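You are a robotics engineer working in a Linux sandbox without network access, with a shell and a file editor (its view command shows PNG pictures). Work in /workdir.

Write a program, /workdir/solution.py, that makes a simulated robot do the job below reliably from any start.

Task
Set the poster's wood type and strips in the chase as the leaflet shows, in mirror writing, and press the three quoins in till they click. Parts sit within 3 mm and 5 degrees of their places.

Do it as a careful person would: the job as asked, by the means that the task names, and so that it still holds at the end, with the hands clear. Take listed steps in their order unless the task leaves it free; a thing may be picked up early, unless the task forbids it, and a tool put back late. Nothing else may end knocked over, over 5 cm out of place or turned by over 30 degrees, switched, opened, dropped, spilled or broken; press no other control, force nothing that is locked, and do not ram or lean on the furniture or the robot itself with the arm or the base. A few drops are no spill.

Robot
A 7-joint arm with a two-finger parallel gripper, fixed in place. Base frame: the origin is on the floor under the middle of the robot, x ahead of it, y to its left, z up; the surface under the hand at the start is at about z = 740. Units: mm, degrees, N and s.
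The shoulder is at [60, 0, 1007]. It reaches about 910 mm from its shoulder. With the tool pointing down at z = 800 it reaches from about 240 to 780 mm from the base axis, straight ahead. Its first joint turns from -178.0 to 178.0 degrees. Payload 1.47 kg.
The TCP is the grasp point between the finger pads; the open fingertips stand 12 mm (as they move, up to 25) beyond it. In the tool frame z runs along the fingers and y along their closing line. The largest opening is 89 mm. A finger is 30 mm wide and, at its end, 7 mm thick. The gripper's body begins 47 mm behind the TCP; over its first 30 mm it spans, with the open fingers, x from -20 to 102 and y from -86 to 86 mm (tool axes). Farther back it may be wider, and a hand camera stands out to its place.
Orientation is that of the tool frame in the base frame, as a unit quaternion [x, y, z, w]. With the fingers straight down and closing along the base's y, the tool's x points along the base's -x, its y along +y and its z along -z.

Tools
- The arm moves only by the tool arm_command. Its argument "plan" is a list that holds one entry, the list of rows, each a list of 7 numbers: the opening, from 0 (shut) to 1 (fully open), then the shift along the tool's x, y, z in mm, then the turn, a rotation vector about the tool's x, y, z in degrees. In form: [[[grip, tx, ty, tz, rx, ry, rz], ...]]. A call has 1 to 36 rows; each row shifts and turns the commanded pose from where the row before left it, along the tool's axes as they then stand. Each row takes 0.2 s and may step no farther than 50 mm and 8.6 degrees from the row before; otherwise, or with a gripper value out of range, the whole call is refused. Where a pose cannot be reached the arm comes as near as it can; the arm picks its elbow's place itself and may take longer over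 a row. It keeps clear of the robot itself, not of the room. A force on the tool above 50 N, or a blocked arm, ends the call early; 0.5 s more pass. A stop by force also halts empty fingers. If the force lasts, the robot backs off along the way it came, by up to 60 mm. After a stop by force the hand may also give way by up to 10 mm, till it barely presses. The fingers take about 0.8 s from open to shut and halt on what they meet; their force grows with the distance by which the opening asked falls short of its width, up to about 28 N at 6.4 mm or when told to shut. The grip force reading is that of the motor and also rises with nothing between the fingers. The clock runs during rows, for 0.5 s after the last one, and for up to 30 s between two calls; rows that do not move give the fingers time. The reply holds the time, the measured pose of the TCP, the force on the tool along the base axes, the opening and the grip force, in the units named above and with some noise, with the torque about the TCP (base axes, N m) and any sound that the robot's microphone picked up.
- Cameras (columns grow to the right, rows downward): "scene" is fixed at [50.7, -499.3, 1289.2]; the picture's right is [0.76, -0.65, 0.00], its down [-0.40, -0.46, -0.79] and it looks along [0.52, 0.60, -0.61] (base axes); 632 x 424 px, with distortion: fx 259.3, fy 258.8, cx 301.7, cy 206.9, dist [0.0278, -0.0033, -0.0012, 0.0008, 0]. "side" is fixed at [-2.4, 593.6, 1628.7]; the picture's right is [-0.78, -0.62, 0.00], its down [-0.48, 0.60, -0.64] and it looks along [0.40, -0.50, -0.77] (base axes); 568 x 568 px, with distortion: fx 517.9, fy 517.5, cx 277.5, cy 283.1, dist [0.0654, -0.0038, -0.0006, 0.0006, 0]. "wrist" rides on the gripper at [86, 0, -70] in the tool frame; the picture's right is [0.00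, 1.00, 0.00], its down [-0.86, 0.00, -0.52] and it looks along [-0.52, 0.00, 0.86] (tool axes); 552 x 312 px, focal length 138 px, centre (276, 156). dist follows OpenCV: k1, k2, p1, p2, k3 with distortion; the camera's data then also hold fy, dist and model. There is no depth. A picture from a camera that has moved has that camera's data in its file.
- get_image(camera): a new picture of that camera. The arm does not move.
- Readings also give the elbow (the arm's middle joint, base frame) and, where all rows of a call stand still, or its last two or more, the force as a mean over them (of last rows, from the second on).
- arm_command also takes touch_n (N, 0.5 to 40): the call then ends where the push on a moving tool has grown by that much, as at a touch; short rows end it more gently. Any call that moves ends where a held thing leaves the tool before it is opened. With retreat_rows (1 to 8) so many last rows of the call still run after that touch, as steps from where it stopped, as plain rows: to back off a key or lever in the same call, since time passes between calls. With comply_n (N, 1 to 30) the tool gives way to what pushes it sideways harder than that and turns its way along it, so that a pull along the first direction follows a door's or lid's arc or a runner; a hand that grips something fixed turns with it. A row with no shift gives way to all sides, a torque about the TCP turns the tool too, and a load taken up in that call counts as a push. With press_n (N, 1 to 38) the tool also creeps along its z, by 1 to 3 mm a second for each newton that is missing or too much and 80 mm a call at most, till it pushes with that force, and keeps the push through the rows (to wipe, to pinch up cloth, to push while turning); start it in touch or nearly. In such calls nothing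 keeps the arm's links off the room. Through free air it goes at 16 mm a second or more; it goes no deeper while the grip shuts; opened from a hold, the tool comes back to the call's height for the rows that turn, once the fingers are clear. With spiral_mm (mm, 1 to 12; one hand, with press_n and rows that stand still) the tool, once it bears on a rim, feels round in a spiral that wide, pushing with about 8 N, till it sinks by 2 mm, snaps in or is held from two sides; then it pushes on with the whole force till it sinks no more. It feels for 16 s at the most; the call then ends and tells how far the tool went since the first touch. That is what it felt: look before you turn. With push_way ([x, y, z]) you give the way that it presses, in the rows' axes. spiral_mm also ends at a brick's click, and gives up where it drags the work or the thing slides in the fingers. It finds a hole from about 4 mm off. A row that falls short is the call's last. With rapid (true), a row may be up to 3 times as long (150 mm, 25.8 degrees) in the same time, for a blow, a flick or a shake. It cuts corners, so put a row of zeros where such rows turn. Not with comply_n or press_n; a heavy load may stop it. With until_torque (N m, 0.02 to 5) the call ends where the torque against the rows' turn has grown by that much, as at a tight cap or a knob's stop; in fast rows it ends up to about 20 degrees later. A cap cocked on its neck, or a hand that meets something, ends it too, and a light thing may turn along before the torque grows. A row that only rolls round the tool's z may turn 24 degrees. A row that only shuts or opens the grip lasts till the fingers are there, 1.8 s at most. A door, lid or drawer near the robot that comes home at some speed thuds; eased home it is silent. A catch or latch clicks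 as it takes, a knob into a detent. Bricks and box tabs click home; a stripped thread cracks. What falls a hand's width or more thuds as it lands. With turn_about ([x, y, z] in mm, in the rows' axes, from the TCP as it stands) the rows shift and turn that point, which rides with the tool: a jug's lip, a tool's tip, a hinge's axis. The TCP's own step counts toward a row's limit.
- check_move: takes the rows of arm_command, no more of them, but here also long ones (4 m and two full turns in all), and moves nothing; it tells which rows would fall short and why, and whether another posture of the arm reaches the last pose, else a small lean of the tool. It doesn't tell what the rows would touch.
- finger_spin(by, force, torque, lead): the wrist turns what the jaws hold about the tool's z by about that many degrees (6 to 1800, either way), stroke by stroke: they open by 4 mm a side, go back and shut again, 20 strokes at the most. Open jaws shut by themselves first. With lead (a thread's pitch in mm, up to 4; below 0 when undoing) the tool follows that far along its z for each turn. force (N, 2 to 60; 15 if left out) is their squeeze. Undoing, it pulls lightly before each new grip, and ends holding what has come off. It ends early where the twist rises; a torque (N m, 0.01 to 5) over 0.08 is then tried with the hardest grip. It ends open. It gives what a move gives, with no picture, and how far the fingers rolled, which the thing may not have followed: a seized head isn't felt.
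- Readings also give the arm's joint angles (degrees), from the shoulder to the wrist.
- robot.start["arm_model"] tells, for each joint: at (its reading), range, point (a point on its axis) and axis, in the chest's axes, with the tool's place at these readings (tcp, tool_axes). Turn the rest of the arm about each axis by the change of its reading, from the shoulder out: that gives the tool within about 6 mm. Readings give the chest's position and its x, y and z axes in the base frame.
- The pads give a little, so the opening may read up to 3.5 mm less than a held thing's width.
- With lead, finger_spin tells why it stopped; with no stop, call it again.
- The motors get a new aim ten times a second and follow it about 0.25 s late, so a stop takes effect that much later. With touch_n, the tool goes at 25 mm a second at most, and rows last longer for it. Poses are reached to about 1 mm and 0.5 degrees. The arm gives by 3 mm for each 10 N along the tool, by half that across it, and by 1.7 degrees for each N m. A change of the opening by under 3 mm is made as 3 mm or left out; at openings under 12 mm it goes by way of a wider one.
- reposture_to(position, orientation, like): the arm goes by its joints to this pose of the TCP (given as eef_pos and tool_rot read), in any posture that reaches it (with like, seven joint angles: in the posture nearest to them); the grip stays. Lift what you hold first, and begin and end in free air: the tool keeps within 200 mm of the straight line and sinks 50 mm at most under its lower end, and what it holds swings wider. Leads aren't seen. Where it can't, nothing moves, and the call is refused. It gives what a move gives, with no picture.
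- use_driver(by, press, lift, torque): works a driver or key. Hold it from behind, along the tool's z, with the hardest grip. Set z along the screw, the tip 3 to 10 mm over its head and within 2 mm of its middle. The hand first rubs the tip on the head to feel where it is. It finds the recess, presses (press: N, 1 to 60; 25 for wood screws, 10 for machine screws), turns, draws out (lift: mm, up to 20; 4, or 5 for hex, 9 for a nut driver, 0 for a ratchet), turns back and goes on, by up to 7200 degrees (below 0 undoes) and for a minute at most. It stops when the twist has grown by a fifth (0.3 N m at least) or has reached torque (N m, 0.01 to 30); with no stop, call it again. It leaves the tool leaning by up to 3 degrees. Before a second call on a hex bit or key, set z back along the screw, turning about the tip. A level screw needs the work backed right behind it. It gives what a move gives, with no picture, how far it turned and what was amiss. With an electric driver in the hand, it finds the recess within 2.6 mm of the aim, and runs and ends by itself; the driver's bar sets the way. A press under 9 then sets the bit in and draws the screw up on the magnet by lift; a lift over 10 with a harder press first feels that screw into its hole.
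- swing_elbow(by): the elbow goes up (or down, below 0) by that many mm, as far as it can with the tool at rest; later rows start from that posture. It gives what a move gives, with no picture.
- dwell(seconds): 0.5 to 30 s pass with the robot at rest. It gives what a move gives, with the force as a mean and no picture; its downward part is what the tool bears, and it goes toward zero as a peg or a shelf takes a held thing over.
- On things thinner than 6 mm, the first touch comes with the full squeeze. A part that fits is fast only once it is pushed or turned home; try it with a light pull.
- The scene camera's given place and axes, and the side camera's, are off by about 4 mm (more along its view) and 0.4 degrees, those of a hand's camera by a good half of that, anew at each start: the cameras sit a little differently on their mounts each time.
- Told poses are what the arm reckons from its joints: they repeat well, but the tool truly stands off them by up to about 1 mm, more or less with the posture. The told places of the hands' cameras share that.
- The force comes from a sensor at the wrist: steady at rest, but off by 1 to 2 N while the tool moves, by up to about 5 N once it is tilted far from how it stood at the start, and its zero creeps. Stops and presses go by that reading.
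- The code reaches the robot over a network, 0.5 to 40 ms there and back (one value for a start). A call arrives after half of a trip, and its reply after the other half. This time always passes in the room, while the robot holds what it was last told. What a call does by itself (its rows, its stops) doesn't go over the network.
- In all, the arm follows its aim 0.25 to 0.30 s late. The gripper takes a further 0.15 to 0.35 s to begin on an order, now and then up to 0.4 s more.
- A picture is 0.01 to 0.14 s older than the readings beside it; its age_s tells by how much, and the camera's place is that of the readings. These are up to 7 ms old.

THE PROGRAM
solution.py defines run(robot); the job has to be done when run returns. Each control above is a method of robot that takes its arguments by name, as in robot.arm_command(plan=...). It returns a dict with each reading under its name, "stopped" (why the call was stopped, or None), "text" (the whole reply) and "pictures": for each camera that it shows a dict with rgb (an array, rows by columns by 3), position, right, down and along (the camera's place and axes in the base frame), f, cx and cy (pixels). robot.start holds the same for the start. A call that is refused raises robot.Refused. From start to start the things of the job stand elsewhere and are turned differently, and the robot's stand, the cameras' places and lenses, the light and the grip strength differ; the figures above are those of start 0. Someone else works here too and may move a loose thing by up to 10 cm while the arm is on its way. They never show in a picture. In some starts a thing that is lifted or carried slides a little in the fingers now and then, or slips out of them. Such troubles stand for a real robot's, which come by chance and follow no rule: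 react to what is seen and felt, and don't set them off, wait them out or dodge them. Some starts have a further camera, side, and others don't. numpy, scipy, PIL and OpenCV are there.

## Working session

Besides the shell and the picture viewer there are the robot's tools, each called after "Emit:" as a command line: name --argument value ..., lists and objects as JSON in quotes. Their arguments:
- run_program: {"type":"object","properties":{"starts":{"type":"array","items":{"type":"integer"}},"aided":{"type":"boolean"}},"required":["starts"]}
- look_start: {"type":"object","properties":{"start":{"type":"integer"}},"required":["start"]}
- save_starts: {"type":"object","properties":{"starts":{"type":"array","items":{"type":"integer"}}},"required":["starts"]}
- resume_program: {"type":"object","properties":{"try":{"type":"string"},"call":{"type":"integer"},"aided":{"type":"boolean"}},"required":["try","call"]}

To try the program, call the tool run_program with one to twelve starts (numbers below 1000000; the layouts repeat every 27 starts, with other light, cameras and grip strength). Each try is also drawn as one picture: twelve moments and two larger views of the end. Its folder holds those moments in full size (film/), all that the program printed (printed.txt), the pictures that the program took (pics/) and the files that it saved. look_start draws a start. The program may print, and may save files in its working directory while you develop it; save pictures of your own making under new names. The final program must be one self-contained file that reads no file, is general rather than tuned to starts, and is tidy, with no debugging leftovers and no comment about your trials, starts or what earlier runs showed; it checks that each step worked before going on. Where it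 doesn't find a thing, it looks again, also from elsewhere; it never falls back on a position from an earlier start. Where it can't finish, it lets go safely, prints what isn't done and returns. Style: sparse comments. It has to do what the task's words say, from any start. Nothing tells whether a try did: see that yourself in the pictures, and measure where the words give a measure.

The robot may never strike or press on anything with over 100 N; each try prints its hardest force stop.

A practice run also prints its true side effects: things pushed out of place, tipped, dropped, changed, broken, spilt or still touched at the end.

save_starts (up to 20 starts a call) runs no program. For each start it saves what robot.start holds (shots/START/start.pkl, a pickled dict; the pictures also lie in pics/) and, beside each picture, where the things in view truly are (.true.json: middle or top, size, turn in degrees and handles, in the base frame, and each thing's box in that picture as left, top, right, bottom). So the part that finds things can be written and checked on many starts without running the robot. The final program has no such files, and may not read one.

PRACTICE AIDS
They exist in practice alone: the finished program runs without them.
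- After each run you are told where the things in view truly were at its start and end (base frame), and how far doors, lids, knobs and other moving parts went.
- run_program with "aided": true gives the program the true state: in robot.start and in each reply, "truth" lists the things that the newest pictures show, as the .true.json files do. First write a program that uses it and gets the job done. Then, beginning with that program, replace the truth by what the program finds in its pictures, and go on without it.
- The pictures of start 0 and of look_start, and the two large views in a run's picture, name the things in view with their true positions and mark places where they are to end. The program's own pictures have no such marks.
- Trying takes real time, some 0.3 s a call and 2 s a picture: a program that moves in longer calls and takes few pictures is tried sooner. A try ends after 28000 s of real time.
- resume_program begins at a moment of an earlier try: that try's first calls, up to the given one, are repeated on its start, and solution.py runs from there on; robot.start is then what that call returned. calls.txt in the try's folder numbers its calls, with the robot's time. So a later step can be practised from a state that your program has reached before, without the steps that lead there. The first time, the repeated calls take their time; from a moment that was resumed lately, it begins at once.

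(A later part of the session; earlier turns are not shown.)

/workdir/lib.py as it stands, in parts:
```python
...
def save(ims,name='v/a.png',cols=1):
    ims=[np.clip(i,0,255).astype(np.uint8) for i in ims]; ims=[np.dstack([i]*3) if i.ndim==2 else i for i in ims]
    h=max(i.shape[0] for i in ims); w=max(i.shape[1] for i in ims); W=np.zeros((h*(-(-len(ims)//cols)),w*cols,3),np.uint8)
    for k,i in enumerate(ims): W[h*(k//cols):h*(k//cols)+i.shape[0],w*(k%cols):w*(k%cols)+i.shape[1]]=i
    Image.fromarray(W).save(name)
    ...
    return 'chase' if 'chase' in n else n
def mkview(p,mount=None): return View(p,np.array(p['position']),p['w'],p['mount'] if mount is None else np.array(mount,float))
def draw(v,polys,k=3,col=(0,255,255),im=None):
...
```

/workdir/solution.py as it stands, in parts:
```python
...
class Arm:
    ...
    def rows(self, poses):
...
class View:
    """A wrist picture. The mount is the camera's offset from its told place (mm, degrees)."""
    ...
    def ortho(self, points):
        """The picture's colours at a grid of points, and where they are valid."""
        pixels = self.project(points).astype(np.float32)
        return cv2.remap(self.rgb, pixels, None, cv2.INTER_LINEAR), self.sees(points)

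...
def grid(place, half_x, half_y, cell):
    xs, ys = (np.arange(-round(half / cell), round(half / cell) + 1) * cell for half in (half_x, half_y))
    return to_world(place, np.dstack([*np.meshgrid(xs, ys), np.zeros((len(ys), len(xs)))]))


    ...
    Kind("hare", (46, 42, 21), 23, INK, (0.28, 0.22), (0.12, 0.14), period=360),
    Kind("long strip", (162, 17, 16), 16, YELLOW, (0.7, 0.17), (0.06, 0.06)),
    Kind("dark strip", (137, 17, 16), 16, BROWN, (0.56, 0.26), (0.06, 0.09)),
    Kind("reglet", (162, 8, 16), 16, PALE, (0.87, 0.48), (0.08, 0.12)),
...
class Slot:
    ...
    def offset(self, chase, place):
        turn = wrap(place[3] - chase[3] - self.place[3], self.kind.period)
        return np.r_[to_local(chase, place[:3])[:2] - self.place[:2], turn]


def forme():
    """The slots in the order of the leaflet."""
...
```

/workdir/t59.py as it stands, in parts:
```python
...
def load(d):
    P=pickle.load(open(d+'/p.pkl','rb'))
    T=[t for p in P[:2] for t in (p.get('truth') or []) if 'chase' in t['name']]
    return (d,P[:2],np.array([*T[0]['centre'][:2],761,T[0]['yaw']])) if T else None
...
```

Emit:
run_program --starts '[3006,3012,3013,3014,3015,3016,3017,3018,3019,3020,3021,3022]'

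```text
start 3006: the program ran to its end; ended at 923 s after 615 calls; force stops 0; side effects: none; picture: runs/047_start3006/film.png
truly, at the start (base frame, mm): poster chase middle [491.0, 20.0, 750.0], turned -27.0 degrees; poster letter o block middle [598.0, 391.0, 756.0], turned 169.0 degrees; poster letter p block middle [423.0, 325.0, 756.0], turned -92.0 degrees; poster letter e block middle [373.0, 227.0, 756.0], turned 173.0 degrees; poster letter n block middle [357.0, 407.0, 756.0], turned -100.0 degrees; hare cut block middle [505.0, 391.0, 756.0], turned -99.0 degrees; poster letter s block middle [431.0, 399.0, 756.0], turned -94.0 degrees; poster letter t block middle [321.0, 302.0, 756.0], turned 97.0 degrees; poster letter u block middle [492.0, 292.0, 756.0], turned -15.0 degrees; poster letter d block middle [511.0, 217.0, 756.0], turned -38.0 degrees; poster letter i block middle [299.0, 250.0, 756.0], turned -3.0 degrees; poster letter o block middle [590.0, 282.0, 756.0], turned 137.0 degrees; long furniture strip middle [602.0, -276.0, 752.0], turned -84.0 degrees; long furniture strip middle [429.0, -292.0, 752.0], turned -84.0 degrees; dark furniture strip middle [554.0, -280.0, 752.0], turned -86.0 degrees; dark furniture strip middle [381.0, -297.0, 752.0], turned -86.0 degrees
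truly, at the end (base frame, mm): poster chase middle [491.0, 21.0, 750.0], turned -27.0 degrees; poster letter o block middle [419.0, 46.0, 757.0], turned 153.0 degrees; poster letter p block middle [531.0, 46.0, 757.0], turned -27.0 degrees; poster letter e block middle [507.0, 58.0, 757.0], turned -27.0 degrees; poster letter n block middle [482.0, 71.0, 757.0], turned 153.0 degrees; hare cut block middle [447.0, 88.0, 757.0], turned -27.0 degrees; poster letter s block middle [537.0, -13.0, 757.0], turned 153.0 degrees; poster letter t block middle [512.0, 0.0, 757.0], turned -27.0 degrees; poster letter u block middle [486.0, 12.0, 757.0], turned -27.0 degrees; poster letter d block middle [459.0, 26.0, 757.0], turned -27.0 degrees; poster letter i block middle [439.0, 36.0, 757.0], turned -27.0 degrees; poster letter o block middle [558.0, 33.0, 757.0], turned 153.0 degrees; long furniture strip middle [459.0, -19.0, 753.0], turned -27.0 degrees; long furniture strip middle [513.0, 88.0, 753.0], turned -27.0 degrees; dark furniture strip middle [405.0, 73.0, 753.0], turned 63.0 degrees; dark furniture strip middle [567.0, -6.0, 753.0], turned 64.0 degrees
The forme is set and the three quoins have clicked.

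start 3012: the program ran to its end; ended at 1389 s after 907 calls; force stops 0; side effects: none; picture: runs/047_start3012/film.png
truly, at the start (base frame, mm): poster chase middle [556.0, 131.0, 750.0], turned -157.0 degrees; poster letter o block middle [675.0, 396.0, 756.0], turned -162.0 degrees; poster letter p block middle [518.0, 415.0, 756.0], turned -86.0 degrees; poster letter e block middle [543.0, 363.0, 756.0], turned 3.0 degrees; poster letter n block middle [498.0, 562.0, 752.0], turned -91.0 degrees; hare cut block middle [575.0, 509.0, 756.0], turned 93.0 degrees; poster letter s block middle [518.0, 490.0, 756.0], turned -88.0 degrees; poster letter t block middle [450.0, 310.0, 756.0], turned 99.0 degrees; poster letter u block middle [458.0, 505.0, 756.0], turned -135.0 degrees; poster letter d block middle [617.0, 345.0, 756.0], turned -172.0 degrees; poster letter i block middle [494.0, 354.0, 756.0], turned -89.0 degrees; poster letter o block middle [676.0, 332.0, 756.0], turned 159.0 degrees; long furniture strip middle [784.0, -219.0, 748.0], turned 84.0 degrees; long furniture strip middle [511.0, -183.0, 752.0], turned -86.0 degrees; dark furniture strip middle [663.0, -207.0, 752.0], turned 77.0 degrees; dark furniture strip middle [470.0, -141.0, 752.0], turned -88.0 degrees
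truly, at the end (base frame, mm): poster chase middle [556.0, 131.0, 750.0], turned -157.0 degrees; poster letter o block middle [622.0, 169.0, 757.0], turned 23.0 degrees; poster letter p block middle [550.0, 84.0, 757.0], turned -157.0 degrees; poster letter e block middle [574.0, 94.0, 757.0], turned -157.0 degrees; poster letter n block middle [600.0, 106.0, 757.0], turned -157.0 degrees; hare cut block middle [635.0, 121.0, 757.0], turned -157.0 degrees; poster letter s block middle [501.0, 117.0, 757.0], turned -157.0 degrees; poster letter t block middle [527.0, 128.0, 757.0], turned -157.0 degrees; poster letter u block middle [553.0, 140.0, 757.0], turned -157.0 degrees; poster letter d block middle [580.0, 152.0, 757.0], turned -157.0 degrees; poster letter i block middle [601.0, 160.0, 757.0], turned -157.0 degrees; poster letter o block middle [522.0, 72.0, 757.0], turned -157.0 degrees; long furniture strip middle [546.0, 181.0, 753.0], turned -157.0 degrees; long furniture strip middle [593.0, 71.0, 753.0], turned 23.0 degrees; dark furniture strip middle [652.0, 161.0, 753.0], turned 113.0 degrees; dark furniture strip middle [487.0, 90.0, 753.0], turned -67.0 degrees
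The forme is set and the three quoins have clicked.

start 3013: the program ran to its end; ended at 1128 s after 697 calls; force stops 0; side effects: none; picture: runs/047_start3013/film.png
truly, at the start (base frame, mm): poster chase middle [543.0, 55.0, 750.0], turned -165.0 degrees; poster letter o block middle [716.0, 401.0, 752.0], turned 87.0 degrees; poster letter p block middle [468.0, 365.0, 756.0], turned -86.0 degrees; poster letter e block middle [389.0, 282.0, 756.0], turned 86.0 degrees; poster letter n block middle [369.0, 432.0, 756.0], turned -169.0 degrees; hare cut block middle [542.0, 440.0, 756.0], turned -93.0 degrees; poster letter s block middle [442.0, 518.0, 752.0], turned -73.0 degrees; poster letter t block middle [402.0, 361.0, 756.0], turned -167.0 degrees; poster letter u block middle [542.0, 365.0, 756.0], turned -93.0 degrees; poster letter d block middle [545.0, 272.0, 756.0], turned -178.0 degrees; poster letter i block middle [374.0, 505.0, 752.0], turned -82.0 degrees; poster letter o block middle [639.0, 425.0, 756.0], turned 40.0 degrees; long furniture strip middle [650.0, -229.0, 752.0], turned -89.0 degrees; long furniture strip middle [476.0, -230.0, 752.0], turned -89.0 degrees; dark furniture strip middle [602.0, -230.0, 752.0], turned -91.0 degrees; dark furniture strip middle [428.0, -230.0, 752.0], turned -91.0 degrees
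truly, at the end (base frame, mm): poster chase middle [543.0, 55.0, 750.0], turned -165.0 degrees; poster letter o block middle [614.0, 83.0, 757.0], turned 15.0 degrees; poster letter p block middle [530.0, 9.0, 757.0], turned -165.0 degrees; poster letter e block middle [556.0, 16.0, 757.0], turned -165.0 degrees; poster letter n block middle [583.0, 23.0, 757.0], turned -165.0 degrees; hare cut block middle [620.0, 33.0, 757.0], turned -165.0 degrees; poster letter s block middle [486.0, 50.0, 757.0], turned -165.0 degrees; poster letter t block middle [514.0, 57.0, 757.0], turned -165.0 degrees; poster letter u block middle [541.0, 64.0, 757.0], turned -165.0 degrees; poster letter d block middle [570.0, 72.0, 757.0], turned -165.0 degrees; poster letter i block middle [592.0, 77.0, 757.0], turned -165.0 degrees; poster letter o block middle [501.0, 2.0, 757.0], turned 15.0 degrees; long furniture strip middle [541.0, 105.0, 753.0], turned 15.0 degrees; long furniture strip middle [571.0, -10.0, 753.0], turned 15.0 degrees; dark furniture strip middle [643.0, 71.0, 753.0], turned -75.0 degrees; dark furniture strip middle [469.0, 25.0, 753.0], turned -75.0 degrees
The forme is set and the three quoins have clicked.

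start 3014: the program ran to its end; ended at 1034 s after 651 calls; force stops 0; side effects: none; picture: runs/047_start3014/film.png
truly, at the start (base frame, mm): poster chase middle [529.0, 32.0, 750.0], turned -91.0 degrees; poster letter o block middle [764.0, 308.0, 752.0], turned 50.0 degrees; poster letter p block middle [448.0, 302.0, 756.0], turned -141.0 degrees; poster letter e block middle [482.0, 237.0, 756.0], turned -173.0 degrees; poster letter n block middle [375.0, 435.0, 756.0], turned 102.0 degrees; hare cut block middle [519.0, 407.0, 756.0], turned 0.0 degrees; poster letter s block middle [433.0, 434.0, 756.0], turned -175.0 degrees; poster letter t block middle [372.0, 290.0, 756.0], turned -8.0 degrees; poster letter u block middle [542.0, 330.0, 756.0], turned -94.0 degrees; poster letter d block middle [541.0, 255.0, 756.0], turned -87.0 degrees; poster letter i block middle [376.0, 231.0, 756.0], turned -153.0 degrees; poster letter o block middle [645.0, 285.0, 756.0], turned 2.0 degrees; long furniture strip middle [762.0, -311.0, 748.0], turned -93.0 degrees; long furniture strip middle [465.0, -277.0, 752.0], turned -93.0 degrees; dark furniture strip middle [591.0, -286.0, 752.0], turned -95.0 degrees; dark furniture strip middle [417.0, -273.0, 752.0], turned -95.0 degrees
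truly, at the end (base frame, mm): poster chase middle [529.0, 32.0, 750.0], turned -91.0 degrees; poster letter o block middle [521.0, 108.0, 757.0], turned -91.0 degrees; poster letter p block middle [570.0, 7.0, 757.0], turned -91.0 degrees; poster letter e block middle [570.0, 34.0, 757.0], turned -91.0 degrees; poster letter n block middle [570.0, 62.0, 757.0], turned 89.0 degrees; hare cut block middle [571.0, 100.0, 757.0], turned -91.0 degrees; poster letter s block middle [519.0, -23.0, 757.0], turned 89.0 degrees; poster letter t block middle [519.0, 4.0, 757.0], turned -91.0 degrees; poster letter u block middle [520.0, 33.0, 757.0], turned -91.0 degrees; poster letter d block middle [521.0, 63.0, 757.0], turned -91.0 degrees; poster letter i block middle [521.0, 85.0, 757.0], turned -91.0 degrees; poster letter o block middle [569.0, -23.0, 757.0], turned -91.0 degrees; long furniture strip middle [480.0, 44.0, 753.0], turned 89.0 degrees; long furniture strip middle [600.0, 41.0, 753.0], turned 89.0 degrees; dark furniture strip middle [540.0, 132.0, 753.0], turned -1.0 degrees; dark furniture strip middle [538.0, -48.0, 753.0], turned -1.0 degrees
The forme is set and the three quoins have clicked.

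start 3015: the program ran to its end; ended at 1036 s after 652 calls; force stops 0; side effects: none; picture: runs/047_start3015/film.png
truly, at the start (base frame, mm): poster chase middle [547.0, 89.0, 750.0], turned 174.0 degrees; poster letter o block middle [602.0, 428.0, 756.0], turned -88.0 degrees; poster letter p block middle [398.0, 320.0, 756.0], turned -17.0 degrees; poster letter e block middle [462.0, 271.0, 756.0], turned 92.0 degrees; poster letter n block middle [378.0, 443.0, 756.0], turned -120.0 degrees; hare cut block middle [517.0, 424.0, 756.0], turned -58.0 degrees; poster letter s block middle [350.0, 324.0, 756.0], turned 3.0 degrees; poster letter t block middle [398.0, 385.0, 756.0], turned 76.0 degrees; poster letter u block middle [532.0, 350.0, 756.0], turned -90.0 degrees; poster letter d block middle [536.0, 275.0, 756.0], turned -84.0 degrees; poster letter i block middle [388.0, 267.0, 756.0], turned -88.0 degrees; poster letter o block middle [717.0, 357.0, 752.0], turned 20.0 degrees; long furniture strip middle [649.0, -242.0, 752.0], turned -91.0 degrees; long furniture strip middle [475.0, -236.0, 752.0], turned -91.0 degrees; dark furniture strip middle [601.0, -240.0, 752.0], turned -93.0 degrees; dark furniture strip middle [427.0, -234.0, 752.0], turned -93.0 degrees
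truly, at the end (base frame, mm): poster chase middle [547.0, 89.0, 750.0], turned 174.0 degrees; poster letter o block middle [489.0, 54.0, 757.0], turned 174.0 degrees; poster letter p block middle [519.0, 51.0, 757.0], turned 174.0 degrees; poster letter e block middle [545.0, 48.0, 757.0], turned 174.0 degrees; poster letter n block middle [573.0, 45.0, 757.0], turned 174.0 degrees; hare cut block middle [611.0, 41.0, 757.0], turned 174.0 degrees; poster letter s block middle [492.0, 104.0, 757.0], turned -6.0 degrees; poster letter t block middle [520.0, 101.0, 757.0], turned 174.0 degrees; poster letter u block middle [548.0, 98.0, 757.0], turned 174.0 degrees; poster letter d block middle [578.0, 95.0, 757.0], turned 174.0 degrees; poster letter i block middle [600.0, 92.0, 757.0], turned 174.0 degrees; poster letter o block middle [623.0, 90.0, 757.0], turned -6.0 degrees; long furniture strip middle [562.0, 136.0, 753.0], turned -6.0 degrees; long furniture strip middle [550.0, 18.0, 753.0], turned -6.0 degrees; dark furniture strip middle [646.0, 68.0, 753.0], turned 84.0 degrees; dark furniture strip middle [467.0, 87.0, 753.0], turned 84.0 degrees
The forme is set and the three quoins have clicked.

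start 3016: the program ran to its end; ended at 1037 s after 659 calls; force stops 0; side effects: none; picture: runs/047_start3016/film.png
truly, at the start (base frame, mm): poster chase middle [535.0, 115.0, 750.0], turned -171.0 degrees; poster letter o block middle [641.0, 396.0, 756.0], turned 60.0 degrees; poster letter p block middle [496.0, 374.0, 756.0], turned 154.0 degrees; poster letter e block middle [472.0, 324.0, 756.0], turned 82.0 degrees; poster letter n block middle [390.0, 486.0, 756.0], turned -90.0 degrees; hare cut block middle [563.0, 464.0, 756.0], turned -99.0 degrees; poster letter s block middle [489.0, 473.0, 756.0], turned -94.0 degrees; poster letter t block middle [420.0, 412.0, 756.0], turned 75.0 degrees; poster letter u block middle [554.0, 390.0, 756.0], turned -100.0 degrees; poster letter d block middle [546.0, 315.0, 756.0], turned -93.0 degrees; poster letter i block middle [399.0, 332.0, 756.0], turned -98.0 degrees; poster letter o block middle [616.0, 329.0, 756.0], turned -15.0 degrees; long furniture strip middle [704.0, -227.0, 748.0], turned 83.0 degrees; long furniture strip middle [477.0, -175.0, 752.0], turned -89.0 degrees; dark furniture strip middle [603.0, -175.0, 752.0], turned -91.0 degrees; dark furniture strip middle [429.0, -175.0, 752.0], turned -91.0 degrees
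truly, at the end (base frame, mm): poster chase middle [535.0, 115.0, 750.0], turned -171.0 degrees; poster letter o block middle [487.0, 66.0, 757.0], turned 9.0 degrees; poster letter p block middle [517.0, 71.0, 757.0], turned -171.0 degrees; poster letter e block middle [543.0, 75.0, 757.0], turned -171.0 degrees; poster letter n block middle [571.0, 79.0, 757.0], turned -171.0 degrees; hare cut block middle [609.0, 85.0, 757.0], turned -171.0 degrees; poster letter s block middle [478.0, 115.0, 757.0], turned -171.0 degrees; poster letter t block middle [506.0, 120.0, 757.0], turned -171.0 degrees; poster letter u block middle [534.0, 124.0, 757.0], turned -171.0 degrees; poster letter d block middle [563.0, 128.0, 757.0], turned -171.0 degrees; poster letter i block middle [585.0, 132.0, 757.0], turned -171.0 degrees; poster letter o block middle [608.0, 135.0, 757.0], turned 9.0 degrees; long furniture strip middle [538.0, 165.0, 753.0], turned -171.0 degrees; long furniture strip middle [556.0, 47.0, 753.0], turned 9.0 degrees; dark furniture strip middle [635.0, 121.0, 753.0], turned 99.0 degrees; dark furniture strip middle [458.0, 94.0, 753.0], turned 99.0 degrees
The forme is set and the three quoins have clicked.

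start 3017: the program ran to its end; ended at 1189 s after 736 calls; force stops 0; side effects: none; picture: runs/047_start3017/film.png
truly, at the start (base frame, mm): poster chase middle [446.0, 461.0, 750.0], turned -146.0 degrees; poster letter o block middle [268.0, 766.0, 756.0], turned -53.0 degrees; poster letter p block middle [187.0, 609.0, 756.0], turned 76.0 degrees; poster letter e block middle [245.0, 557.0, 756.0], turned 127.0 degrees; poster letter n block middle [83.0, 646.0, 756.0], turned 174.0 degrees; hare cut block middle [210.0, 720.0, 756.0], turned -54.0 degrees; poster letter s block middle [152.0, 674.0, 756.0], turned -49.0 degrees; poster letter t block middle [141.0, 569.0, 756.0], turned 128.0 degrees; poster letter u block middle [256.0, 661.0, 756.0], turned -55.0 degrees; poster letter d block middle [303.0, 603.0, 756.0], turned -48.0 degrees; poster letter i block middle [198.0, 521.0, 756.0], turned -22.0 degrees; poster letter o block middle [307.0, 688.0, 756.0], turned 42.0 degrees; long furniture strip middle [735.0, 329.0, 752.0], turned -46.0 degrees; long furniture strip middle [608.0, 209.0, 752.0], turned -46.0 degrees; dark furniture strip middle [700.0, 296.0, 752.0], turned -48.0 degrees; dark furniture strip middle [573.0, 176.0, 752.0], turned -48.0 degrees
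truly, at the end (base frame, mm): poster chase middle [446.0, 461.0, 750.0], turned -146.0 degrees; poster letter o block middle [503.0, 511.0, 757.0], turned -146.0 degrees; poster letter p block middle [449.0, 413.0, 757.0], turned -146.0 degrees; poster letter e block middle [471.0, 428.0, 757.0], turned -146.0 degrees; poster letter n block middle [494.0, 444.0, 757.0], turned 34.0 degrees; hare cut block middle [526.0, 466.0, 757.0], turned -146.0 degrees; poster letter s block middle [394.0, 436.0, 757.0], turned -146.0 degrees; poster letter t block middle [417.0, 452.0, 757.0], turned -146.0 degrees; poster letter u block middle [441.0, 468.0, 757.0], turned -146.0 degrees; poster letter d block middle [466.0, 485.0, 757.0], turned -146.0 degrees; poster letter i block middle [484.0, 498.0, 757.0], turned -146.0 degrees; poster letter o block middle [424.0, 396.0, 757.0], turned 34.0 degrees; long furniture strip middle [427.0, 507.0, 753.0], turned -146.0 degrees; long furniture strip middle [494.0, 408.0, 753.0], turned 34.0 degrees; dark furniture strip middle [534.0, 510.0, 753.0], turned 124.0 degrees; dark furniture strip middle [386.0, 408.0, 753.0], turned 124.0 degrees
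The forme is set and the three quoins have clicked.

start 3018: the program ran to its end; ended at 1028 s after 638 calls; force stops 0; side effects: none; picture: runs/047_start3018/film.png
truly, at the start (base frame, mm): poster chase middle [494.0, 172.0, 750.0], turned 68.0 degrees; poster letter o block middle [573.0, 554.0, 756.0], turned 111.0 degrees; poster letter p block middle [422.0, 490.0, 756.0], turned -176.0 degrees; poster letter e block middle [416.0, 358.0, 756.0], turned -102.0 degrees; poster letter n block middle [328.0, 536.0, 756.0], turned -144.0 degrees; hare cut block middle [492.0, 540.0, 756.0], turned -93.0 degrees; poster letter s block middle [362.0, 412.0, 756.0], turned 96.0 degrees; poster letter t block middle [344.0, 465.0, 756.0], turned 89.0 degrees; poster letter u block middle [492.0, 465.0, 756.0], turned -93.0 degrees; poster letter d block middle [492.0, 390.0, 756.0], turned -86.0 degrees; poster letter i block middle [424.0, 429.0, 756.0], turned -24.0 degrees; poster letter o block middle [680.0, 482.0, 752.0], turned 125.0 degrees; long furniture strip middle [719.0, -211.0, 748.0], turned -74.0 degrees; long furniture strip middle [427.0, -125.0, 752.0], turned -89.0 degrees; dark furniture strip middle [553.0, -125.0, 752.0], turned -91.0 degrees; dark furniture strip middle [379.0, -125.0, 752.0], turned -91.0 degrees
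truly, at the end (base frame, mm): poster chase middle [494.0, 172.0, 750.0], turned 68.0 degrees; poster letter o block middle [477.0, 238.0, 757.0], turned 68.0 degrees; poster letter p block middle [465.0, 210.0, 757.0], turned 68.0 degrees; poster letter e block middle [455.0, 185.0, 757.0], turned 68.0 degrees; poster letter n block middle [445.0, 159.0, 757.0], turned -112.0 degrees; hare cut block middle [430.0, 124.0, 757.0], turned 68.0 degrees; poster letter s block middle [524.0, 220.0, 757.0], turned 68.0 degrees; poster letter t block middle [513.0, 195.0, 757.0], turned 68.0 degrees; poster letter u block middle [503.0, 168.0, 757.0], turned 68.0 degrees; poster letter d block middle [491.0, 140.0, 757.0], turned 68.0 degrees; poster letter i block middle [483.0, 120.0, 757.0], turned 68.0 degrees; poster letter o block middle [474.0, 98.0, 757.0], turned 68.0 degrees; long furniture strip middle [536.0, 144.0, 753.0], turned 68.0 degrees; long furniture strip middle [425.0, 189.0, 753.0], turned 68.0 degrees; dark furniture strip middle [448.0, 83.0, 753.0], turned -22.0 degrees; dark furniture strip middle [515.0, 249.0, 753.0], turned -22.0 degrees
The forme is set and the three quoins have clicked.

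start 3019: the program ran to its end; ended at 1050 s after 650 calls; force stops 0; side effects: none; picture: runs/047_start3019/film.png
truly, at the start (base frame, mm): poster chase middle [473.0, 181.0, 750.0], turned -93.0 degrees; poster letter o block middle [671.0, 543.0, 752.0], turned -133.0 degrees; poster letter p block middle [537.0, 581.0, 756.0], turned 142.0 degrees; poster letter e block middle [407.0, 381.0, 756.0], turned -93.0 degrees; poster letter n block middle [379.0, 436.0, 756.0], turned 138.0 degrees; hare cut block middle [439.0, 564.0, 756.0], turned 39.0 degrees; poster letter s block middle [310.0, 372.0, 756.0], turned -71.0 degrees; poster letter t block middle [311.0, 443.0, 756.0], turned 65.0 degrees; poster letter u block middle [464.0, 466.0, 756.0], turned -33.0 degrees; poster letter d block middle [471.0, 405.0, 756.0], turned -85.0 degrees; poster letter i block middle [369.0, 501.0, 756.0], turned 40.0 degrees; poster letter o block middle [661.0, 429.0, 752.0], turned 63.0 degrees; long furniture strip middle [736.0, -189.0, 748.0], turned 140.0 degrees; long furniture strip middle [427.0, -125.0, 752.0], turned -89.0 degrees; dark furniture strip middle [553.0, -125.0, 752.0], turned -91.0 degrees; dark furniture strip middle [379.0, -125.0, 752.0], turned -91.0 degrees
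truly, at the end (base frame, mm): poster chase middle [474.0, 181.0, 750.0], turned -93.0 degrees; poster letter o block middle [512.0, 125.0, 757.0], turned -93.0 degrees; poster letter p block middle [513.0, 155.0, 757.0], turned -93.0 degrees; poster letter e block middle [514.0, 182.0, 757.0], turned -93.0 degrees; poster letter n block middle [516.0, 210.0, 757.0], turned 87.0 degrees; hare cut block middle [517.0, 248.0, 757.0], turned -93.0 degrees; poster letter s block middle [462.0, 125.0, 757.0], turned -93.0 degrees; poster letter t block middle [463.0, 154.0, 757.0], turned -93.0 degrees; poster letter u block middle [464.0, 182.0, 757.0], turned -93.0 degrees; poster letter d block middle [466.0, 212.0, 757.0], turned -93.0 degrees; poster letter i block middle [467.0, 234.0, 757.0], turned 87.0 degrees; poster letter o block middle [468.0, 257.0, 757.0], turned 87.0 degrees; long furniture strip middle [425.0, 194.0, 753.0], turned -93.0 degrees; long furniture strip middle [544.0, 189.0, 753.0], turned 87.0 degrees; dark furniture strip middle [487.0, 281.0, 753.0], turned -3.0 degrees; dark furniture strip middle [479.0, 101.0, 753.0], turned -3.0 degrees
The forme is set and the three quoins have clicked.

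start 3020: the program ran to its end; ended at 1111 s after 674 calls; force stops 0; side effects: none; picture: runs/047_start3020/film.png
truly, at the start (base frame, mm): poster chase middle [341.0, 436.0, 750.0], turned 134.0 degrees; poster letter o block middle [170.0, 754.0, 756.0], turned -59.0 degrees; poster letter p block middle [102.0, 620.0, 756.0], turned -58.0 degrees; poster letter e block middle [140.0, 544.0, 756.0], turned 63.0 degrees; poster letter n block middle [-16.0, 626.0, 756.0], turned -50.0 degrees; hare cut block middle [91.0, 728.0, 756.0], turned -49.0 degrees; poster letter s block middle [59.0, 660.0, 756.0], turned -163.0 degrees; poster letter t block middle [36.0, 572.0, 756.0], turned 133.0 degrees; poster letter u block middle [143.0, 674.0, 756.0], turned -50.0 degrees; poster letter d block middle [193.0, 599.0, 756.0], turned -36.0 degrees; poster letter i block middle [88.0, 517.0, 756.0], turned -47.0 degrees; poster letter o block middle [263.0, 667.0, 756.0], turned -117.0 degrees; long furniture strip middle [658.0, 330.0, 752.0], turned -46.0 degrees; long furniture strip middle [530.0, 212.0, 752.0], turned -46.0 degrees; dark furniture strip middle [637.0, 277.0, 752.0], turned 142.0 degrees; dark furniture strip middle [495.0, 179.0, 752.0], turned -48.0 degrees
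truly, at the end (base frame, mm): poster chase middle [341.0, 436.0, 750.0], turned 134.0 degrees; poster letter o block middle [400.0, 388.0, 757.0], turned -46.0 degrees; poster letter p block middle [295.0, 425.0, 757.0], turned 134.0 degrees; poster letter e block middle [313.0, 406.0, 757.0], turned 134.0 degrees; poster letter n block middle [333.0, 386.0, 757.0], turned -46.0 degrees; hare cut block middle [359.0, 358.0, 757.0], turned 134.0 degrees; poster letter s block middle [308.0, 483.0, 757.0], turned -46.0 degrees; poster letter t block middle [328.0, 463.0, 757.0], turned 134.0 degrees; poster letter u block middle [348.0, 442.0, 757.0], turned 134.0 degrees; poster letter d block middle [369.0, 421.0, 757.0], turned 134.0 degrees; poster letter i block middle [384.0, 405.0, 757.0], turned -46.0 degrees; poster letter o block middle [274.0, 447.0, 757.0], turned -46.0 degrees; long furniture strip middle [384.0, 463.0, 753.0], turned 134.0 degrees; long furniture strip middle [298.0, 380.0, 753.0], turned 134.0 degrees; dark furniture strip middle [279.0, 487.0, 753.0], turned -136.0 degrees; dark furniture strip middle [404.0, 358.0, 753.0], turned 44.0 degrees
The forme is set and the three quoins have clicked.

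start 3021: the program ran to its end; ended at 984 s after 630 calls; force stops 0; side effects: none; picture: runs/047_start3021/film.png
truly, at the start (base frame, mm): poster chase middle [439.0, 368.0, 750.0], turned -47.0 degrees; poster letter o block middle [301.0, 678.0, 756.0], turned -116.0 degrees; poster letter p block middle [198.0, 552.0, 756.0], turned -153.0 degrees; poster letter e block middle [231.0, 514.0, 756.0], turned 134.0 degrees; poster letter n block middle [56.0, 581.0, 756.0], turned 98.0 degrees; hare cut block middle [176.0, 689.0, 756.0], turned 55.0 degrees; poster letter s block middle [126.0, 621.0, 756.0], turned -43.0 degrees; poster letter t block middle [147.0, 573.0, 756.0], turned -48.0 degrees; poster letter u block middle [227.0, 600.0, 756.0], turned -135.0 degrees; poster letter d block middle [312.0, 559.0, 756.0], turned -150.0 degrees; poster letter i block middle [207.0, 449.0, 756.0], turned -64.0 degrees; poster letter o block middle [352.0, 600.0, 756.0], turned -35.0 degrees; long furniture strip middle [726.0, 266.0, 752.0], turned -44.0 degrees; long furniture strip middle [602.0, 143.0, 752.0], turned -44.0 degrees; dark furniture strip middle [692.0, 232.0, 752.0], turned -46.0 degrees; dark furniture strip middle [569.0, 109.0, 752.0], turned -46.0 degrees
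truly, at the end (base frame, mm): poster chase middle [439.0, 369.0, 750.0], turned -47.0 degrees; poster letter o block middle [506.0, 356.0, 757.0], turned 133.0 degrees; poster letter p block middle [485.0, 379.0, 757.0], turned -47.0 degrees; poster letter e block middle [467.0, 398.0, 757.0], turned -47.0 degrees; poster letter n block middle [448.0, 419.0, 757.0], turned 133.0 degrees; hare cut block middle [422.0, 447.0, 757.0], turned -47.0 degrees; poster letter s block middle [471.0, 321.0, 757.0], turned 133.0 degrees; poster letter t block middle [451.0, 342.0, 757.0], turned -47.0 degrees; poster letter u block middle [432.0, 362.0, 757.0], turned -47.0 degrees; poster letter d block middle [411.0, 384.0, 757.0], turned -47.0 degrees; poster letter i block middle [396.0, 401.0, 757.0], turned -47.0 degrees; poster letter o block middle [380.0, 417.0, 757.0], turned 133.0 degrees; long furniture strip middle [396.0, 343.0, 753.0], turned -47.0 degrees; long furniture strip middle [483.0, 424.0, 753.0], turned 133.0 degrees; dark furniture strip middle [500.0, 317.0, 753.0], turned 43.0 degrees; dark furniture strip middle [378.0, 449.0, 753.0], turned 43.0 degrees
The forme is set and the three quoins have clicked.

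start 3022: the program ran to its end; ended at 992 s after 637 calls; force stops 0; side effects: none; picture: runs/047_start3022/film.png
truly, at the start (base frame, mm): poster chase middle [418.0, 400.0, 750.0], turned -45.0 degrees; poster letter o block middle [243.0, 691.0, 756.0], turned -41.0 degrees; poster letter p block middle [164.0, 553.0, 756.0], turned -45.0 degrees; poster letter e block middle [205.0, 519.0, 756.0], turned 29.0 degrees; poster letter n block middle [42.0, 581.0, 756.0], turned 111.0 degrees; hare cut block middle [168.0, 676.0, 756.0], turned -60.0 degrees; poster letter s block middle [115.0, 610.0, 756.0], turned -47.0 degrees; poster letter t block middle [91.0, 492.0, 756.0], turned -8.0 degrees; poster letter u block middle [237.0, 614.0, 756.0], turned -153.0 degrees; poster letter d block middle [273.0, 558.0, 756.0], turned 153.0 degrees; poster letter i block middle [171.0, 464.0, 756.0], turned 40.0 degrees; poster letter o block middle [334.0, 746.0, 752.0], turned 132.0 degrees; long furniture strip middle [726.0, 266.0, 752.0], turned -44.0 degrees; long furniture strip middle [603.0, 143.0, 752.0], turned -44.0 degrees; dark furniture strip middle [692.0, 232.0, 752.0], turned -46.0 degrees; dark furniture strip middle [569.0, 109.0, 752.0], turned -46.0 degrees
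truly, at the end (base frame, mm): poster chase middle [418.0, 400.0, 750.0], turned -45.0 degrees; poster letter o block middle [485.0, 391.0, 757.0], turned -45.0 degrees; poster letter p block middle [464.0, 412.0, 757.0], turned -45.0 degrees; poster letter e block middle [445.0, 431.0, 757.0], turned -45.0 degrees; poster letter n block middle [425.0, 451.0, 757.0], turned 135.0 degrees; hare cut block middle [398.0, 478.0, 757.0], turned -45.0 degrees; poster letter s block middle [451.0, 354.0, 757.0], turned 135.0 degrees; poster letter t block middle [431.0, 374.0, 757.0], turned -45.0 degrees; poster letter u block middle [411.0, 394.0, 757.0], turned -45.0 degrees; poster letter d block middle [390.0, 415.0, 757.0], turned -45.0 degrees; poster letter i block middle [374.0, 431.0, 757.0], turned 135.0 degrees; poster letter o block middle [358.0, 447.0, 757.0], turned 135.0 degrees; long furniture strip middle [376.0, 373.0, 753.0], turned -45.0 degrees; long furniture strip middle [460.0, 458.0, 753.0], turned 135.0 degrees; dark furniture strip middle [354.0, 478.0, 753.0], turned 45.0 degrees; dark furniture strip middle [481.0, 350.0, 753.0], turned 45.0 degrees
The forme is set and the three quoins have clicked.
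```

```bash
cd /workdir; cat > t_j.py <<'E'
from lib import *
D={
3006:"491 21 -27;O 419 46 153;P 531 46 -27;E 507 58 -27;N 482 71 153;hare 447 88 -27;S 537 -13 153;T 512 0 -27;U 486 12 -27;D 459 26 -27;I 439 36 -27;O 558 33 153;l 459 -19 -27;l 513 88 -27;d 405 73 63;d 567 -6 64",
3012:"556 131 -157;O 622 169 23;P 550 84 -157;E 574 94 -157;N 600 106 -157;hare 635 121 -157;S 501 117 -157;T 527 128 -157;U 553 140 -157;D 580 152 -157;I 601 160 -157;O 522 72 -157;l 546 181 -157;l 593 71 23;d 652 161 113;d 487 90 -67",
3013:"543 55 -165;O 614 83 15;P 530 9 -165;E 556 16 -165;N 583 23 -165;hare 620 33 -165;S 486 50 -165;T 514 57 -165;U 541 64 -165;D 570 72 -165;I 592 77 -165;O 501 2 15;l 541 105 15;l 571 -10 15;d 643 71 -75;d 469 25 -75",
3014:"529 32 -91;O 521 108 -91;P 570 7 -91;E 570 34 -91;N 570 62 89;hare 571 100 -91;S 519 -23 89;T 519 4 -91;U 520 33 -91;D 521 63 -91;I 521 85 -91;O 569 -23 -91;l 480 44 89;l 600 41 89;d 540 132 -1;d 538 -48 -1",
3015:"547 89 174;O 489 54 174;P 519 51 174;E 545 48 174;N 573 45 174;hare 611 41 174;S 492 104 -6;T 520 101 174;U 548 98 174;D 578 95 174;I 600 92 174;O 623 90 -6;l 562 136 -6;l 550 18 -6;d 646 68 84;d 467 87 84",
3016:"535 115 -171;O 487 66 9;P 517 71 -171;E 543 75 -171;N 571 79 -171;hare 609 85 -171;S 478 115 -171;T 506 120 -171;U 534 124 -171;D 563 128 -171;I 585 132 -171;O 608 135 9;l 538 165 -171;l 556 47 9;d 635 121 99;d 458 94 99",
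3017:"446 461 -146;O 503 511 -146;P 449 413 -146;E 471 428 -146;N 494 444 34;hare 526 466 -146;S 394 436 -146;T 417 452 -146;U 441 468 -146;D 466 485 -146;I 484 498 -146;O 424 396 34;l 427 507 -146;l 494 408 34;d 534 510 124;d 386 408 124",
3018:"494 172 68;O 477 238 68;P 465 210 68;E 455 185 68;N 445 159 -112;hare 430 124 68;S 524 220 68;T 513 195 68;U 503 168 68;D 491 140 68;I 483 120 68;O 474 98 68;l 536 144 68;l 425 189 68;d 448 83 -22;d 515 249 -22",
3019:"474 181 -93;O 512 125 -93;P 513 155 -93;E 514 182 -93;N 516 210 87;hare 517 248 -93;S 462 125 -93;T 463 154 -93;U 464 182 -93;D 466 212 -93;I 467 234 87;O 468 257 87;l 425 194 -93;l 544 189 87;d 487 281 -3;d 479 101 -3",
3020:"341 436 134;O 400 388 -46;P 295 425 134;E 313 406 134;N 333 386 -46;hare 359 358 134;S 308 483 -46;T 328 463 134;U 348 442 134;D 369 421 134;I 384 405 -46;O 274 447 -46;l 384 463 134;l 298 380 134;d 279 487 -136;d 404 358 44",
3021:"439 369 -47;O 506 356 133;P 485 379 -47;E 467 398 -47;N 448 419 133;hare 422 447 -47;S 471 321 133;T 451 342 -47;U 432 362 -47;D 411 384 -47;I 396 401 -47;O 380 417 133;l 396 343 -47;l 483 424 133;d 500 317 43;d 378 449 43",
3022:"418 400 -45;O 485 391 -45;P 464 412 -45;E 445 431 -45;N 425 451 135;hare 398 478 -45;S 451 354 135;T 431 374 -45;U 411 394 -45;D 390 415 -45;I 374 431 135;O 358 447 135;l 376 373 -45;l 460 458 135;d 354 478 45;d 481 350 45"}
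ims=[]
import json
for n,t in D.items():
    c,*ps=[x.split() for x in t.split(';')]; c=np.array([float(c[0]),float(c[1]),761,float(c[2])]); rows=[]
    for k,x,y,a in ps:
        k={'l':'long strip','d':'dark strip'}.get(k,k)
        o=min((s.offset(c,np.array([float(x),float(y),745,float(a)])) for s in forme() if s.kind.name==k),key=lambda o:np.hypot(*o[:2]))
        rows.append((np.hypot(*o[:2]),np.hypot(o[0]-1.2,o[1]+.5),abs(o[2]),k))
    print(n,'worst from tight packing %.1f, from drawn place %.1f, turn %.0f'%tuple(max(r[i] for r in rows) for i in range(3)),max(rows)[3])
    fs=sorted(glob.glob(f'runs/047_start{n}/pics/*_wrist.png'),key=lambda f:int(f.split('/')[-1].split('_')[0]))
    j=json.load(open(fs[-1][:-4]+'.json')); j['rgb']=np.array(Image.open(fs[-1]).convert('RGB')); v=View(j,np.array(j['position']),88.8,np.zeros(6))
    im=np.ascontiguousarray(v.ortho(grid(c+[0,0,2,0],130,100,0.65))[0][::-1]*1.2); cv2.putText(im,str(n),(3,14),0,.5,(0,255,255)); ims.append(im)
save(ims,cols=4)
E
python t_j.py; for n in 3006 3012 3013 3014 3015 3016 3017 3018 3019 3020 3021 3022; do echo -n "$n:$(grep -c -i 'left the tool' runs/047_start$n/calls.txt) "; done; sort -k4 runs/047_start3012/calls.txt | awk '{print $4,$5,$6,$7}' | uniq -c
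```

```text
3006 worst from tight packing 3.1, from drawn place 2.8, turn 1 dark strip
3012 worst from tight packing 1.4, from drawn place 1.6, turn 0 long strip
3013 worst from tight packing 1.4, from drawn place 1.8, turn 0 S
3014 worst from tight packing 1.2, from drawn place 1.7, turn 0 dark strip
3015 worst from tight packing 1.1, from drawn place 1.7, turn 0 S
3016 worst from tight packing 1.8, from drawn place 1.4, turn 0 dark strip
3017 worst from tight packing 2.0, from drawn place 1.8, turn 0 S
3018 worst from tight packing 1.2, from drawn place 1.6, turn 0 dark strip
3019 worst from tight packing 2.7, from drawn place 2.6, turn 0 dark strip
3020 worst from tight packing 1.6, from drawn place 1.4, turn 0 dark strip
3021 worst from tight packing 1.7, from drawn place 1.4, turn 0 S
3022 worst from tight packing 1.7, from drawn place 2.1, turn 0 dark strip
3006:0 3012:0 3013:0 3014:0 3015:0 3016:0 3017:0 3018:0 3019:0 3020:0 3021:0 3022:0     709 arm_command   
    197 get_image   
      1 reposture_to   
```

View /workdir/v/a.png

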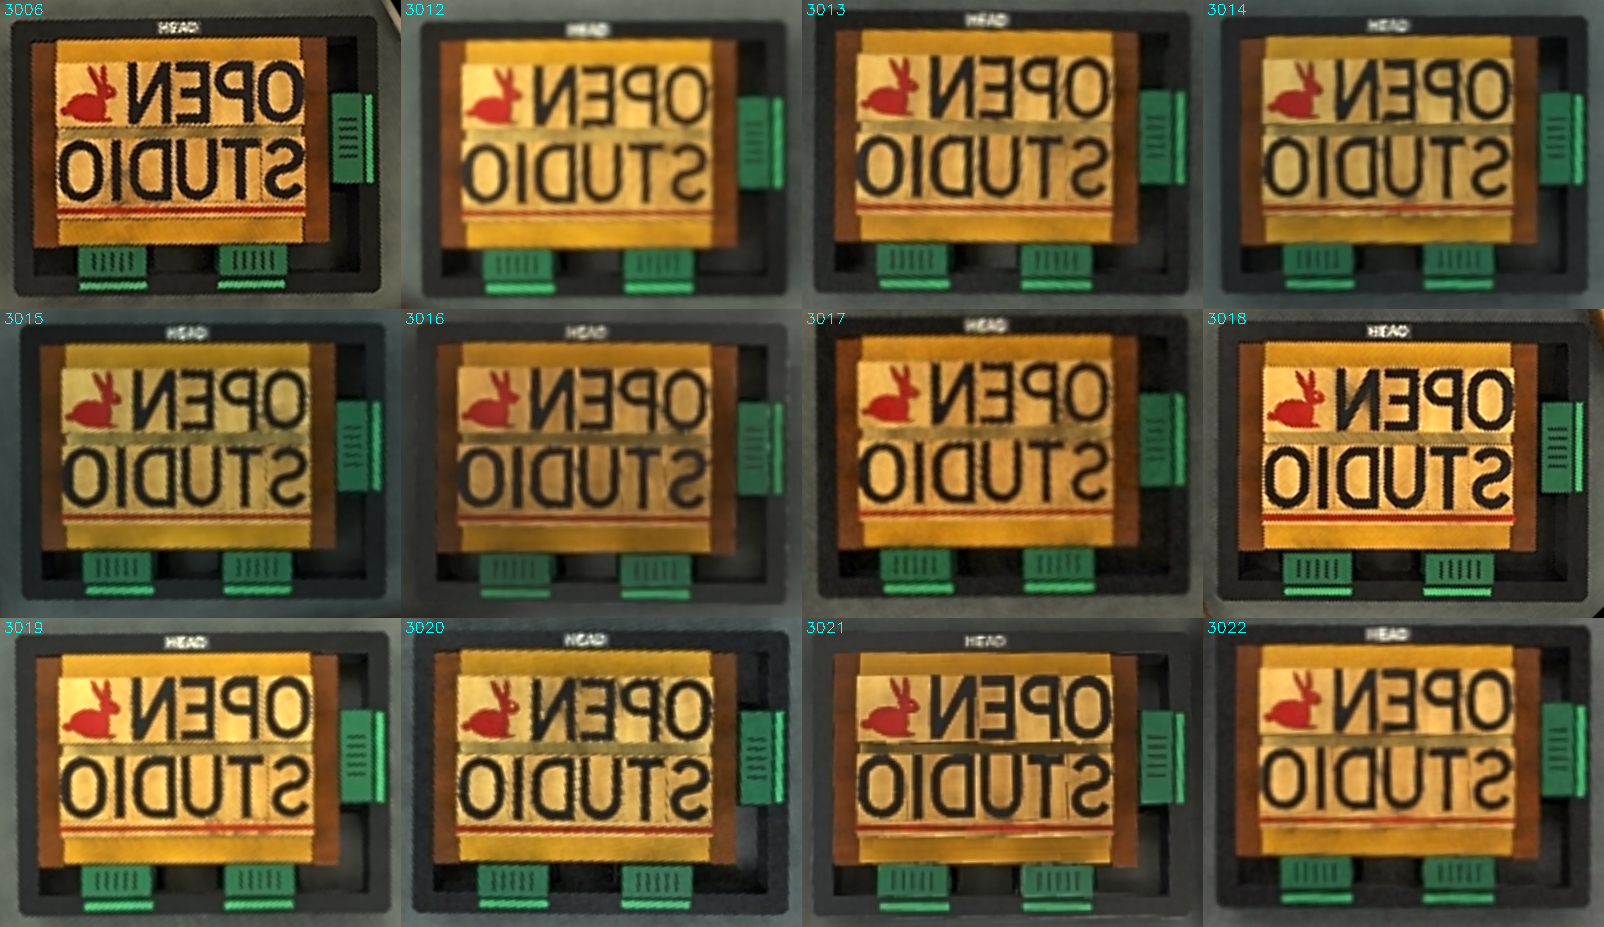

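```bash
cd /workdir && python - <<'E'
import glob,re,numpy as np
np.set_printoptions(precision=1,suppress=True,linewidth=200)
vec=lambda s:np.array([float(x) for x in re.findall(r'-?\d+\.?\d*',s)])
R={0:[],1:[]}; ALL={}
for d in sorted(glob.glob('runs/03[789]_start*')+glob.glob('runs/04[45]_start*')):
    L=open(d+'/log.txt').read().split('\n')
    T=[vec(l.split('strip')[1]) for l in L if 'truth dark' in l]
    if len(T)<2: continue
    for k,l in enumerate([l for l in L if '] truth' in l]): ALL.setdefault((k,l.split('truth')[1].split('[')[0]),[]).append(vec(l.split('[')[2])[:2])
    h=next(i for i,l in enumerate(L) if re.match(r'\[[0-9|]+\] hare',l))
    for k,seg in enumerate((L[:h],L[h:])):
        s=[i for i,l in enumerate(seg) if 'set dark strip' in l]
        n=[l.split()[-1] for l in seg[s[0]:s[-1]] if 'NUDGE' in l]
        R[k].append((T[k][1],vec(seg[s[-1]].split('[')[2])[1],'90' in n))
for k in R:
    A=np.array(R[k],float)
    for nud in (0,1):
        B=A[A[:,2]==nud]; print('left' if k==0 else 'right','nudged' if nud else 'plain',len(B),'true v',np.sort(B[:,0]),'seen-true',(B[:,1]-B[:,0]).mean().round(1),(B[:,1]-B[:,0]).std().round(1))
for k,v in ALL.items(): v=np.array(v); print(k,v.mean(0),v.min(0),v.max(0))
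E
```

```text
left plain 38 true v [-4.6 -2.3 -2.3 -1.9 -1.9 -1.9 -1.8 -1.7 -1.6 -1.5 -1.4 -1.4 -1.4 -1.4 -1.3 -1.3 -1.3 -1.3 -1.3 -1.2 -1.1 -1.1 -1.  -1.  -1.  -1.  -1.  -1.  -0.9 -0.8 -0.8 -0.7 -0.7 -0.6 -0.6 -0.4 -0.3 -0.1] seen-true 0.6 1.1
left nudged 16 true v [-1.1 -1.1 -1.  -0.8 -0.8 -0.7 -0.6 -0.6 -0.5 -0.2 -0.2 -0.1  0.   0.   0.1  0.6] seen-true -0.9 0.9
right plain 40 true v [-2.5 -2.2 -2.  -2.  -1.9 -1.9 -1.9 -1.8 -1.6 -1.6 -1.6 -1.5 -1.4 -1.4 -1.4 -1.4 -1.4 -1.3 -1.3 -1.2 -1.2 -1.1 -1.  -1.  -1.  -0.9 -0.9 -0.9 -0.9 -0.8 -0.8 -0.7 -0.6 -0.3 -0.3 -0.3 -0.1 -0.   0.1
  0.2] seen-true 0.5 1.0
right nudged 14 true v [-1.1 -1.  -0.9 -0.8 -0.7 -0.7 -0.7 -0.6 -0.3 -0.3 -0.1  0.   0.3  0.5] seen-true -1.2 1.2
(0, ' dark strip ') [ 0.3 -1. ] [-0.5 -4.6] [1.  0.6]
(1, ' long strip ') [ 0.4 -0.2] [-0.5 -1.2] [1.2 0.6]
(2, ' hare ') [ 0.1 -0.1] [-0.6 -1.3] [1.  0.8]
(3, ' N ') [-0.2 -0.2] [-1.1 -1.2] [0.7 0.7]
(4, ' E ') [-0.1 -0.2] [-1.1 -1. ] [0.6 0.6]
(5, ' P ') [ 0.  -0.2] [-1.1 -1.1] [0.9 0.8]
(6, ' O ') [ 0.4 -0.2] [-1.  -1.4] [1.4 1.2]
(7, ' O ') [ 0.2 -0.2] [-0.4 -1.1] [1.  0.7]
(8, ' I ') [ 0.3 -0.2] [-0.5 -1.2] [1.  1.1]
(9, ' D ') [ 0.5 -0.2] [-0.3 -1.2] [1.3 0.6]
(10, ' U ') [ 0.5 -0.3] [-0.1 -1.2] [1.4 0.6]
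(11, ' T ') [ 0.2 -0.2] [-0.6 -1. ] [1.3 0.8]
(12, ' S ') [ 1.  -0.3] [-0.1 -1.6] [2.  0.7]
(13, ' long strip ') [ 0.5 -0.9] [-0.3 -1.7] [1.3 0.5]
(14, ' dark strip ') [ 1. -1.] [-0.  -2.5] [2.3 0.5]
```

```bash
cd /workdir && python - <<'E'
import glob,json,numpy as np
fs=sorted(glob.glob('runs/047_start3012/pics/*_wrist.png'),key=lambda f:int(f.split('/')[-1].split('_')[0]))
prev=0
for k,f in enumerate(fs):
    n=int(f.split('/')[-1].split('_')[0]); p=np.round(json.load(open(f[:-4]+'.json'))['position']).astype(int)
    if k>15: print(f"{k}+{n-prev}:{p[0]},{p[1]},{p[2]}",end=' ')
    prev=n
E
```

```text
16+3:644,-168,990 17+2:774,-179,989 18+3:641,-291,900 19+2:647,-268,878 20+7:649,77,885 21+20:685,83,911 22+10:686,82,911 23+2:515,-269,900 24+2:515,-246,878 25+7:659,116,885 26+19:672,105,911 27+2:582,417,896 28+2:583,391,927 29+16:492,77,904 30+2:546,108,881 31+7:699,167,884 32+18:714,155,911 33+2:500,585,882 34+3:500,616,882 35+6:665,151,885 36+19:678,139,911 37+2:463,364,904 38+2:526,364,882 39+7:634,138,885 40+18:652,128,911 41+2:512,501,904 42+2:517,439,882 43+7:614,130,885 44+18:628,119,911 45+2:764,304,904 46+2:704,323,882 47+7:594,121,884 48+18:600,107,911 49+2:599,-265,900 50+2:598,-243,878 51+6:634,175,885 52+17:650,156,912 53+11:651,155,911 54+2:586,367,896 55+2:562,358,927 56+12:772,12,904 57+2:711,12,881 58+7:687,216,884 59+17:700,204,910 60+3:492,441,903 61+2:493,378,881 62+6:665,206,883 63+18:680,195,910 64+2:701,357,903 65+2:640,349,880 66+6:645,198,883 67+18:659,186,910 68+2:515,562,902 69+2:471,518,881 70+6:612,184,883 71+18:631,175,910 72+8:632,175,910 73+2:462,226,903 74+2:453,287,880 75+7:592,175,883 76+16:606,163,910 77+2:514,576,903 78+2:516,514,881 79+7:567,163,883 80+17:580,152,911 81+2:559,-267,904 82+2:557,-244,882 83+7:616,214,885 84+16:630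,202,911 85+9:630,203,910 86+2:782,-99,900 87+2:781,-110,878 88+8:666,-43,975 89+2:730,-209,899 90+2:730,-187,878 91+6:683,-116,974 92+3:729,-212,898 93+2:730,-189,877 94+6:684,-117,974 95+2:735,-289,989 96+2:615,-59,989 97+2:575,-289,989 98+2:465,-59,988 99+2:424,-278,989 100+2:383,-78,989 101+2:515,132,989 102+2:345,332,989 103+2:425,542,989 104+2:465,322,989 105+2:576,553,988 106+3:616,322,989 107+2:705,526,989 108+2:729,-244,899 109+2:729,-221,877 110+6:683,-116,974 111+2:732,-72,899 112+2:732,-46,931 113+6:682,-116,975 114+2:728,-244,900 115+2:728,-223,877 116+7:683,-117,974 117+2:775,-179,988 118+2:644,-168,988 119+2:514,-168,989 120+2:384,-168,989 121+2:405,132,990 122+2:406,432,989 123+2:536,431,990 124+2:656,432,990 125+2:776,422,990 126+2:731,-72,900 127+2:731,-47,931 128+6:683,-116,973 129+2:703,-126,971 130+2:698,-147,918 131+8:732,-214,896 132+2:732,-192,874 133+6:682,-89,974 134+2:733,-214,899 135+2:733,-192,877 136+6:683,-90,974 137+2:734,-289,988 138+2:615,-59,989 139+2:574,-290,989 140+2:464,-58,989 141+2:424,-278,990 142+2:383,-77,989 143+2:515,133,989 144+2:346,333,990 145+3:428,542,990 146+2:467,321,989 147+2:577,552,990 148+2:617,322,990 149+2:706,527,988 150+2:729,-215,899 151+2:730,-193,877 152+6:683,-90,975 153+2:732,-43,899 154+2:733,-18,932 155+6:682,-89,975 156+2:732,-216,899 157+2:732,-194,877 158+7:682,-90,974 159+2:774,-180,988 160+2:644,-168,988 161+2:513,-168,989 162+2:384,-168,990 163+2:406,132,990 164+2:406,432,990 165+2:535,432,991 166+2:656,431,990 167+2:776,421,991 168+2:728,-43,900 169+2:730,-18,932 170+6:681,-89,974 171+2:696,-118,919 172+2:677,-38,918 173+7:746,-208,896 174+2:747,-234,928 175+7:611,227,885 176+17:626,215,910 177+5:473,-225,901 178+2:472,-202,879 179+6:502,13,886 180+18:522,12,912 181+11:521,12,911 182+5:408,-195,905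 183+2:408,-133,884 184+6:660,250,885 185+6:659,251,910 186+3:412,-267,905 187+2:411,-205,882 188+6:574,214,884 189+6:574,214,910 190+2:419,-344,904 191+2:416,-282,882 192+6:503,4,884 193+6:504,4,910 194+2:659,251,909 195+17:574,214,910 196+16:503,5,910 197+10:509,119,1007 
```

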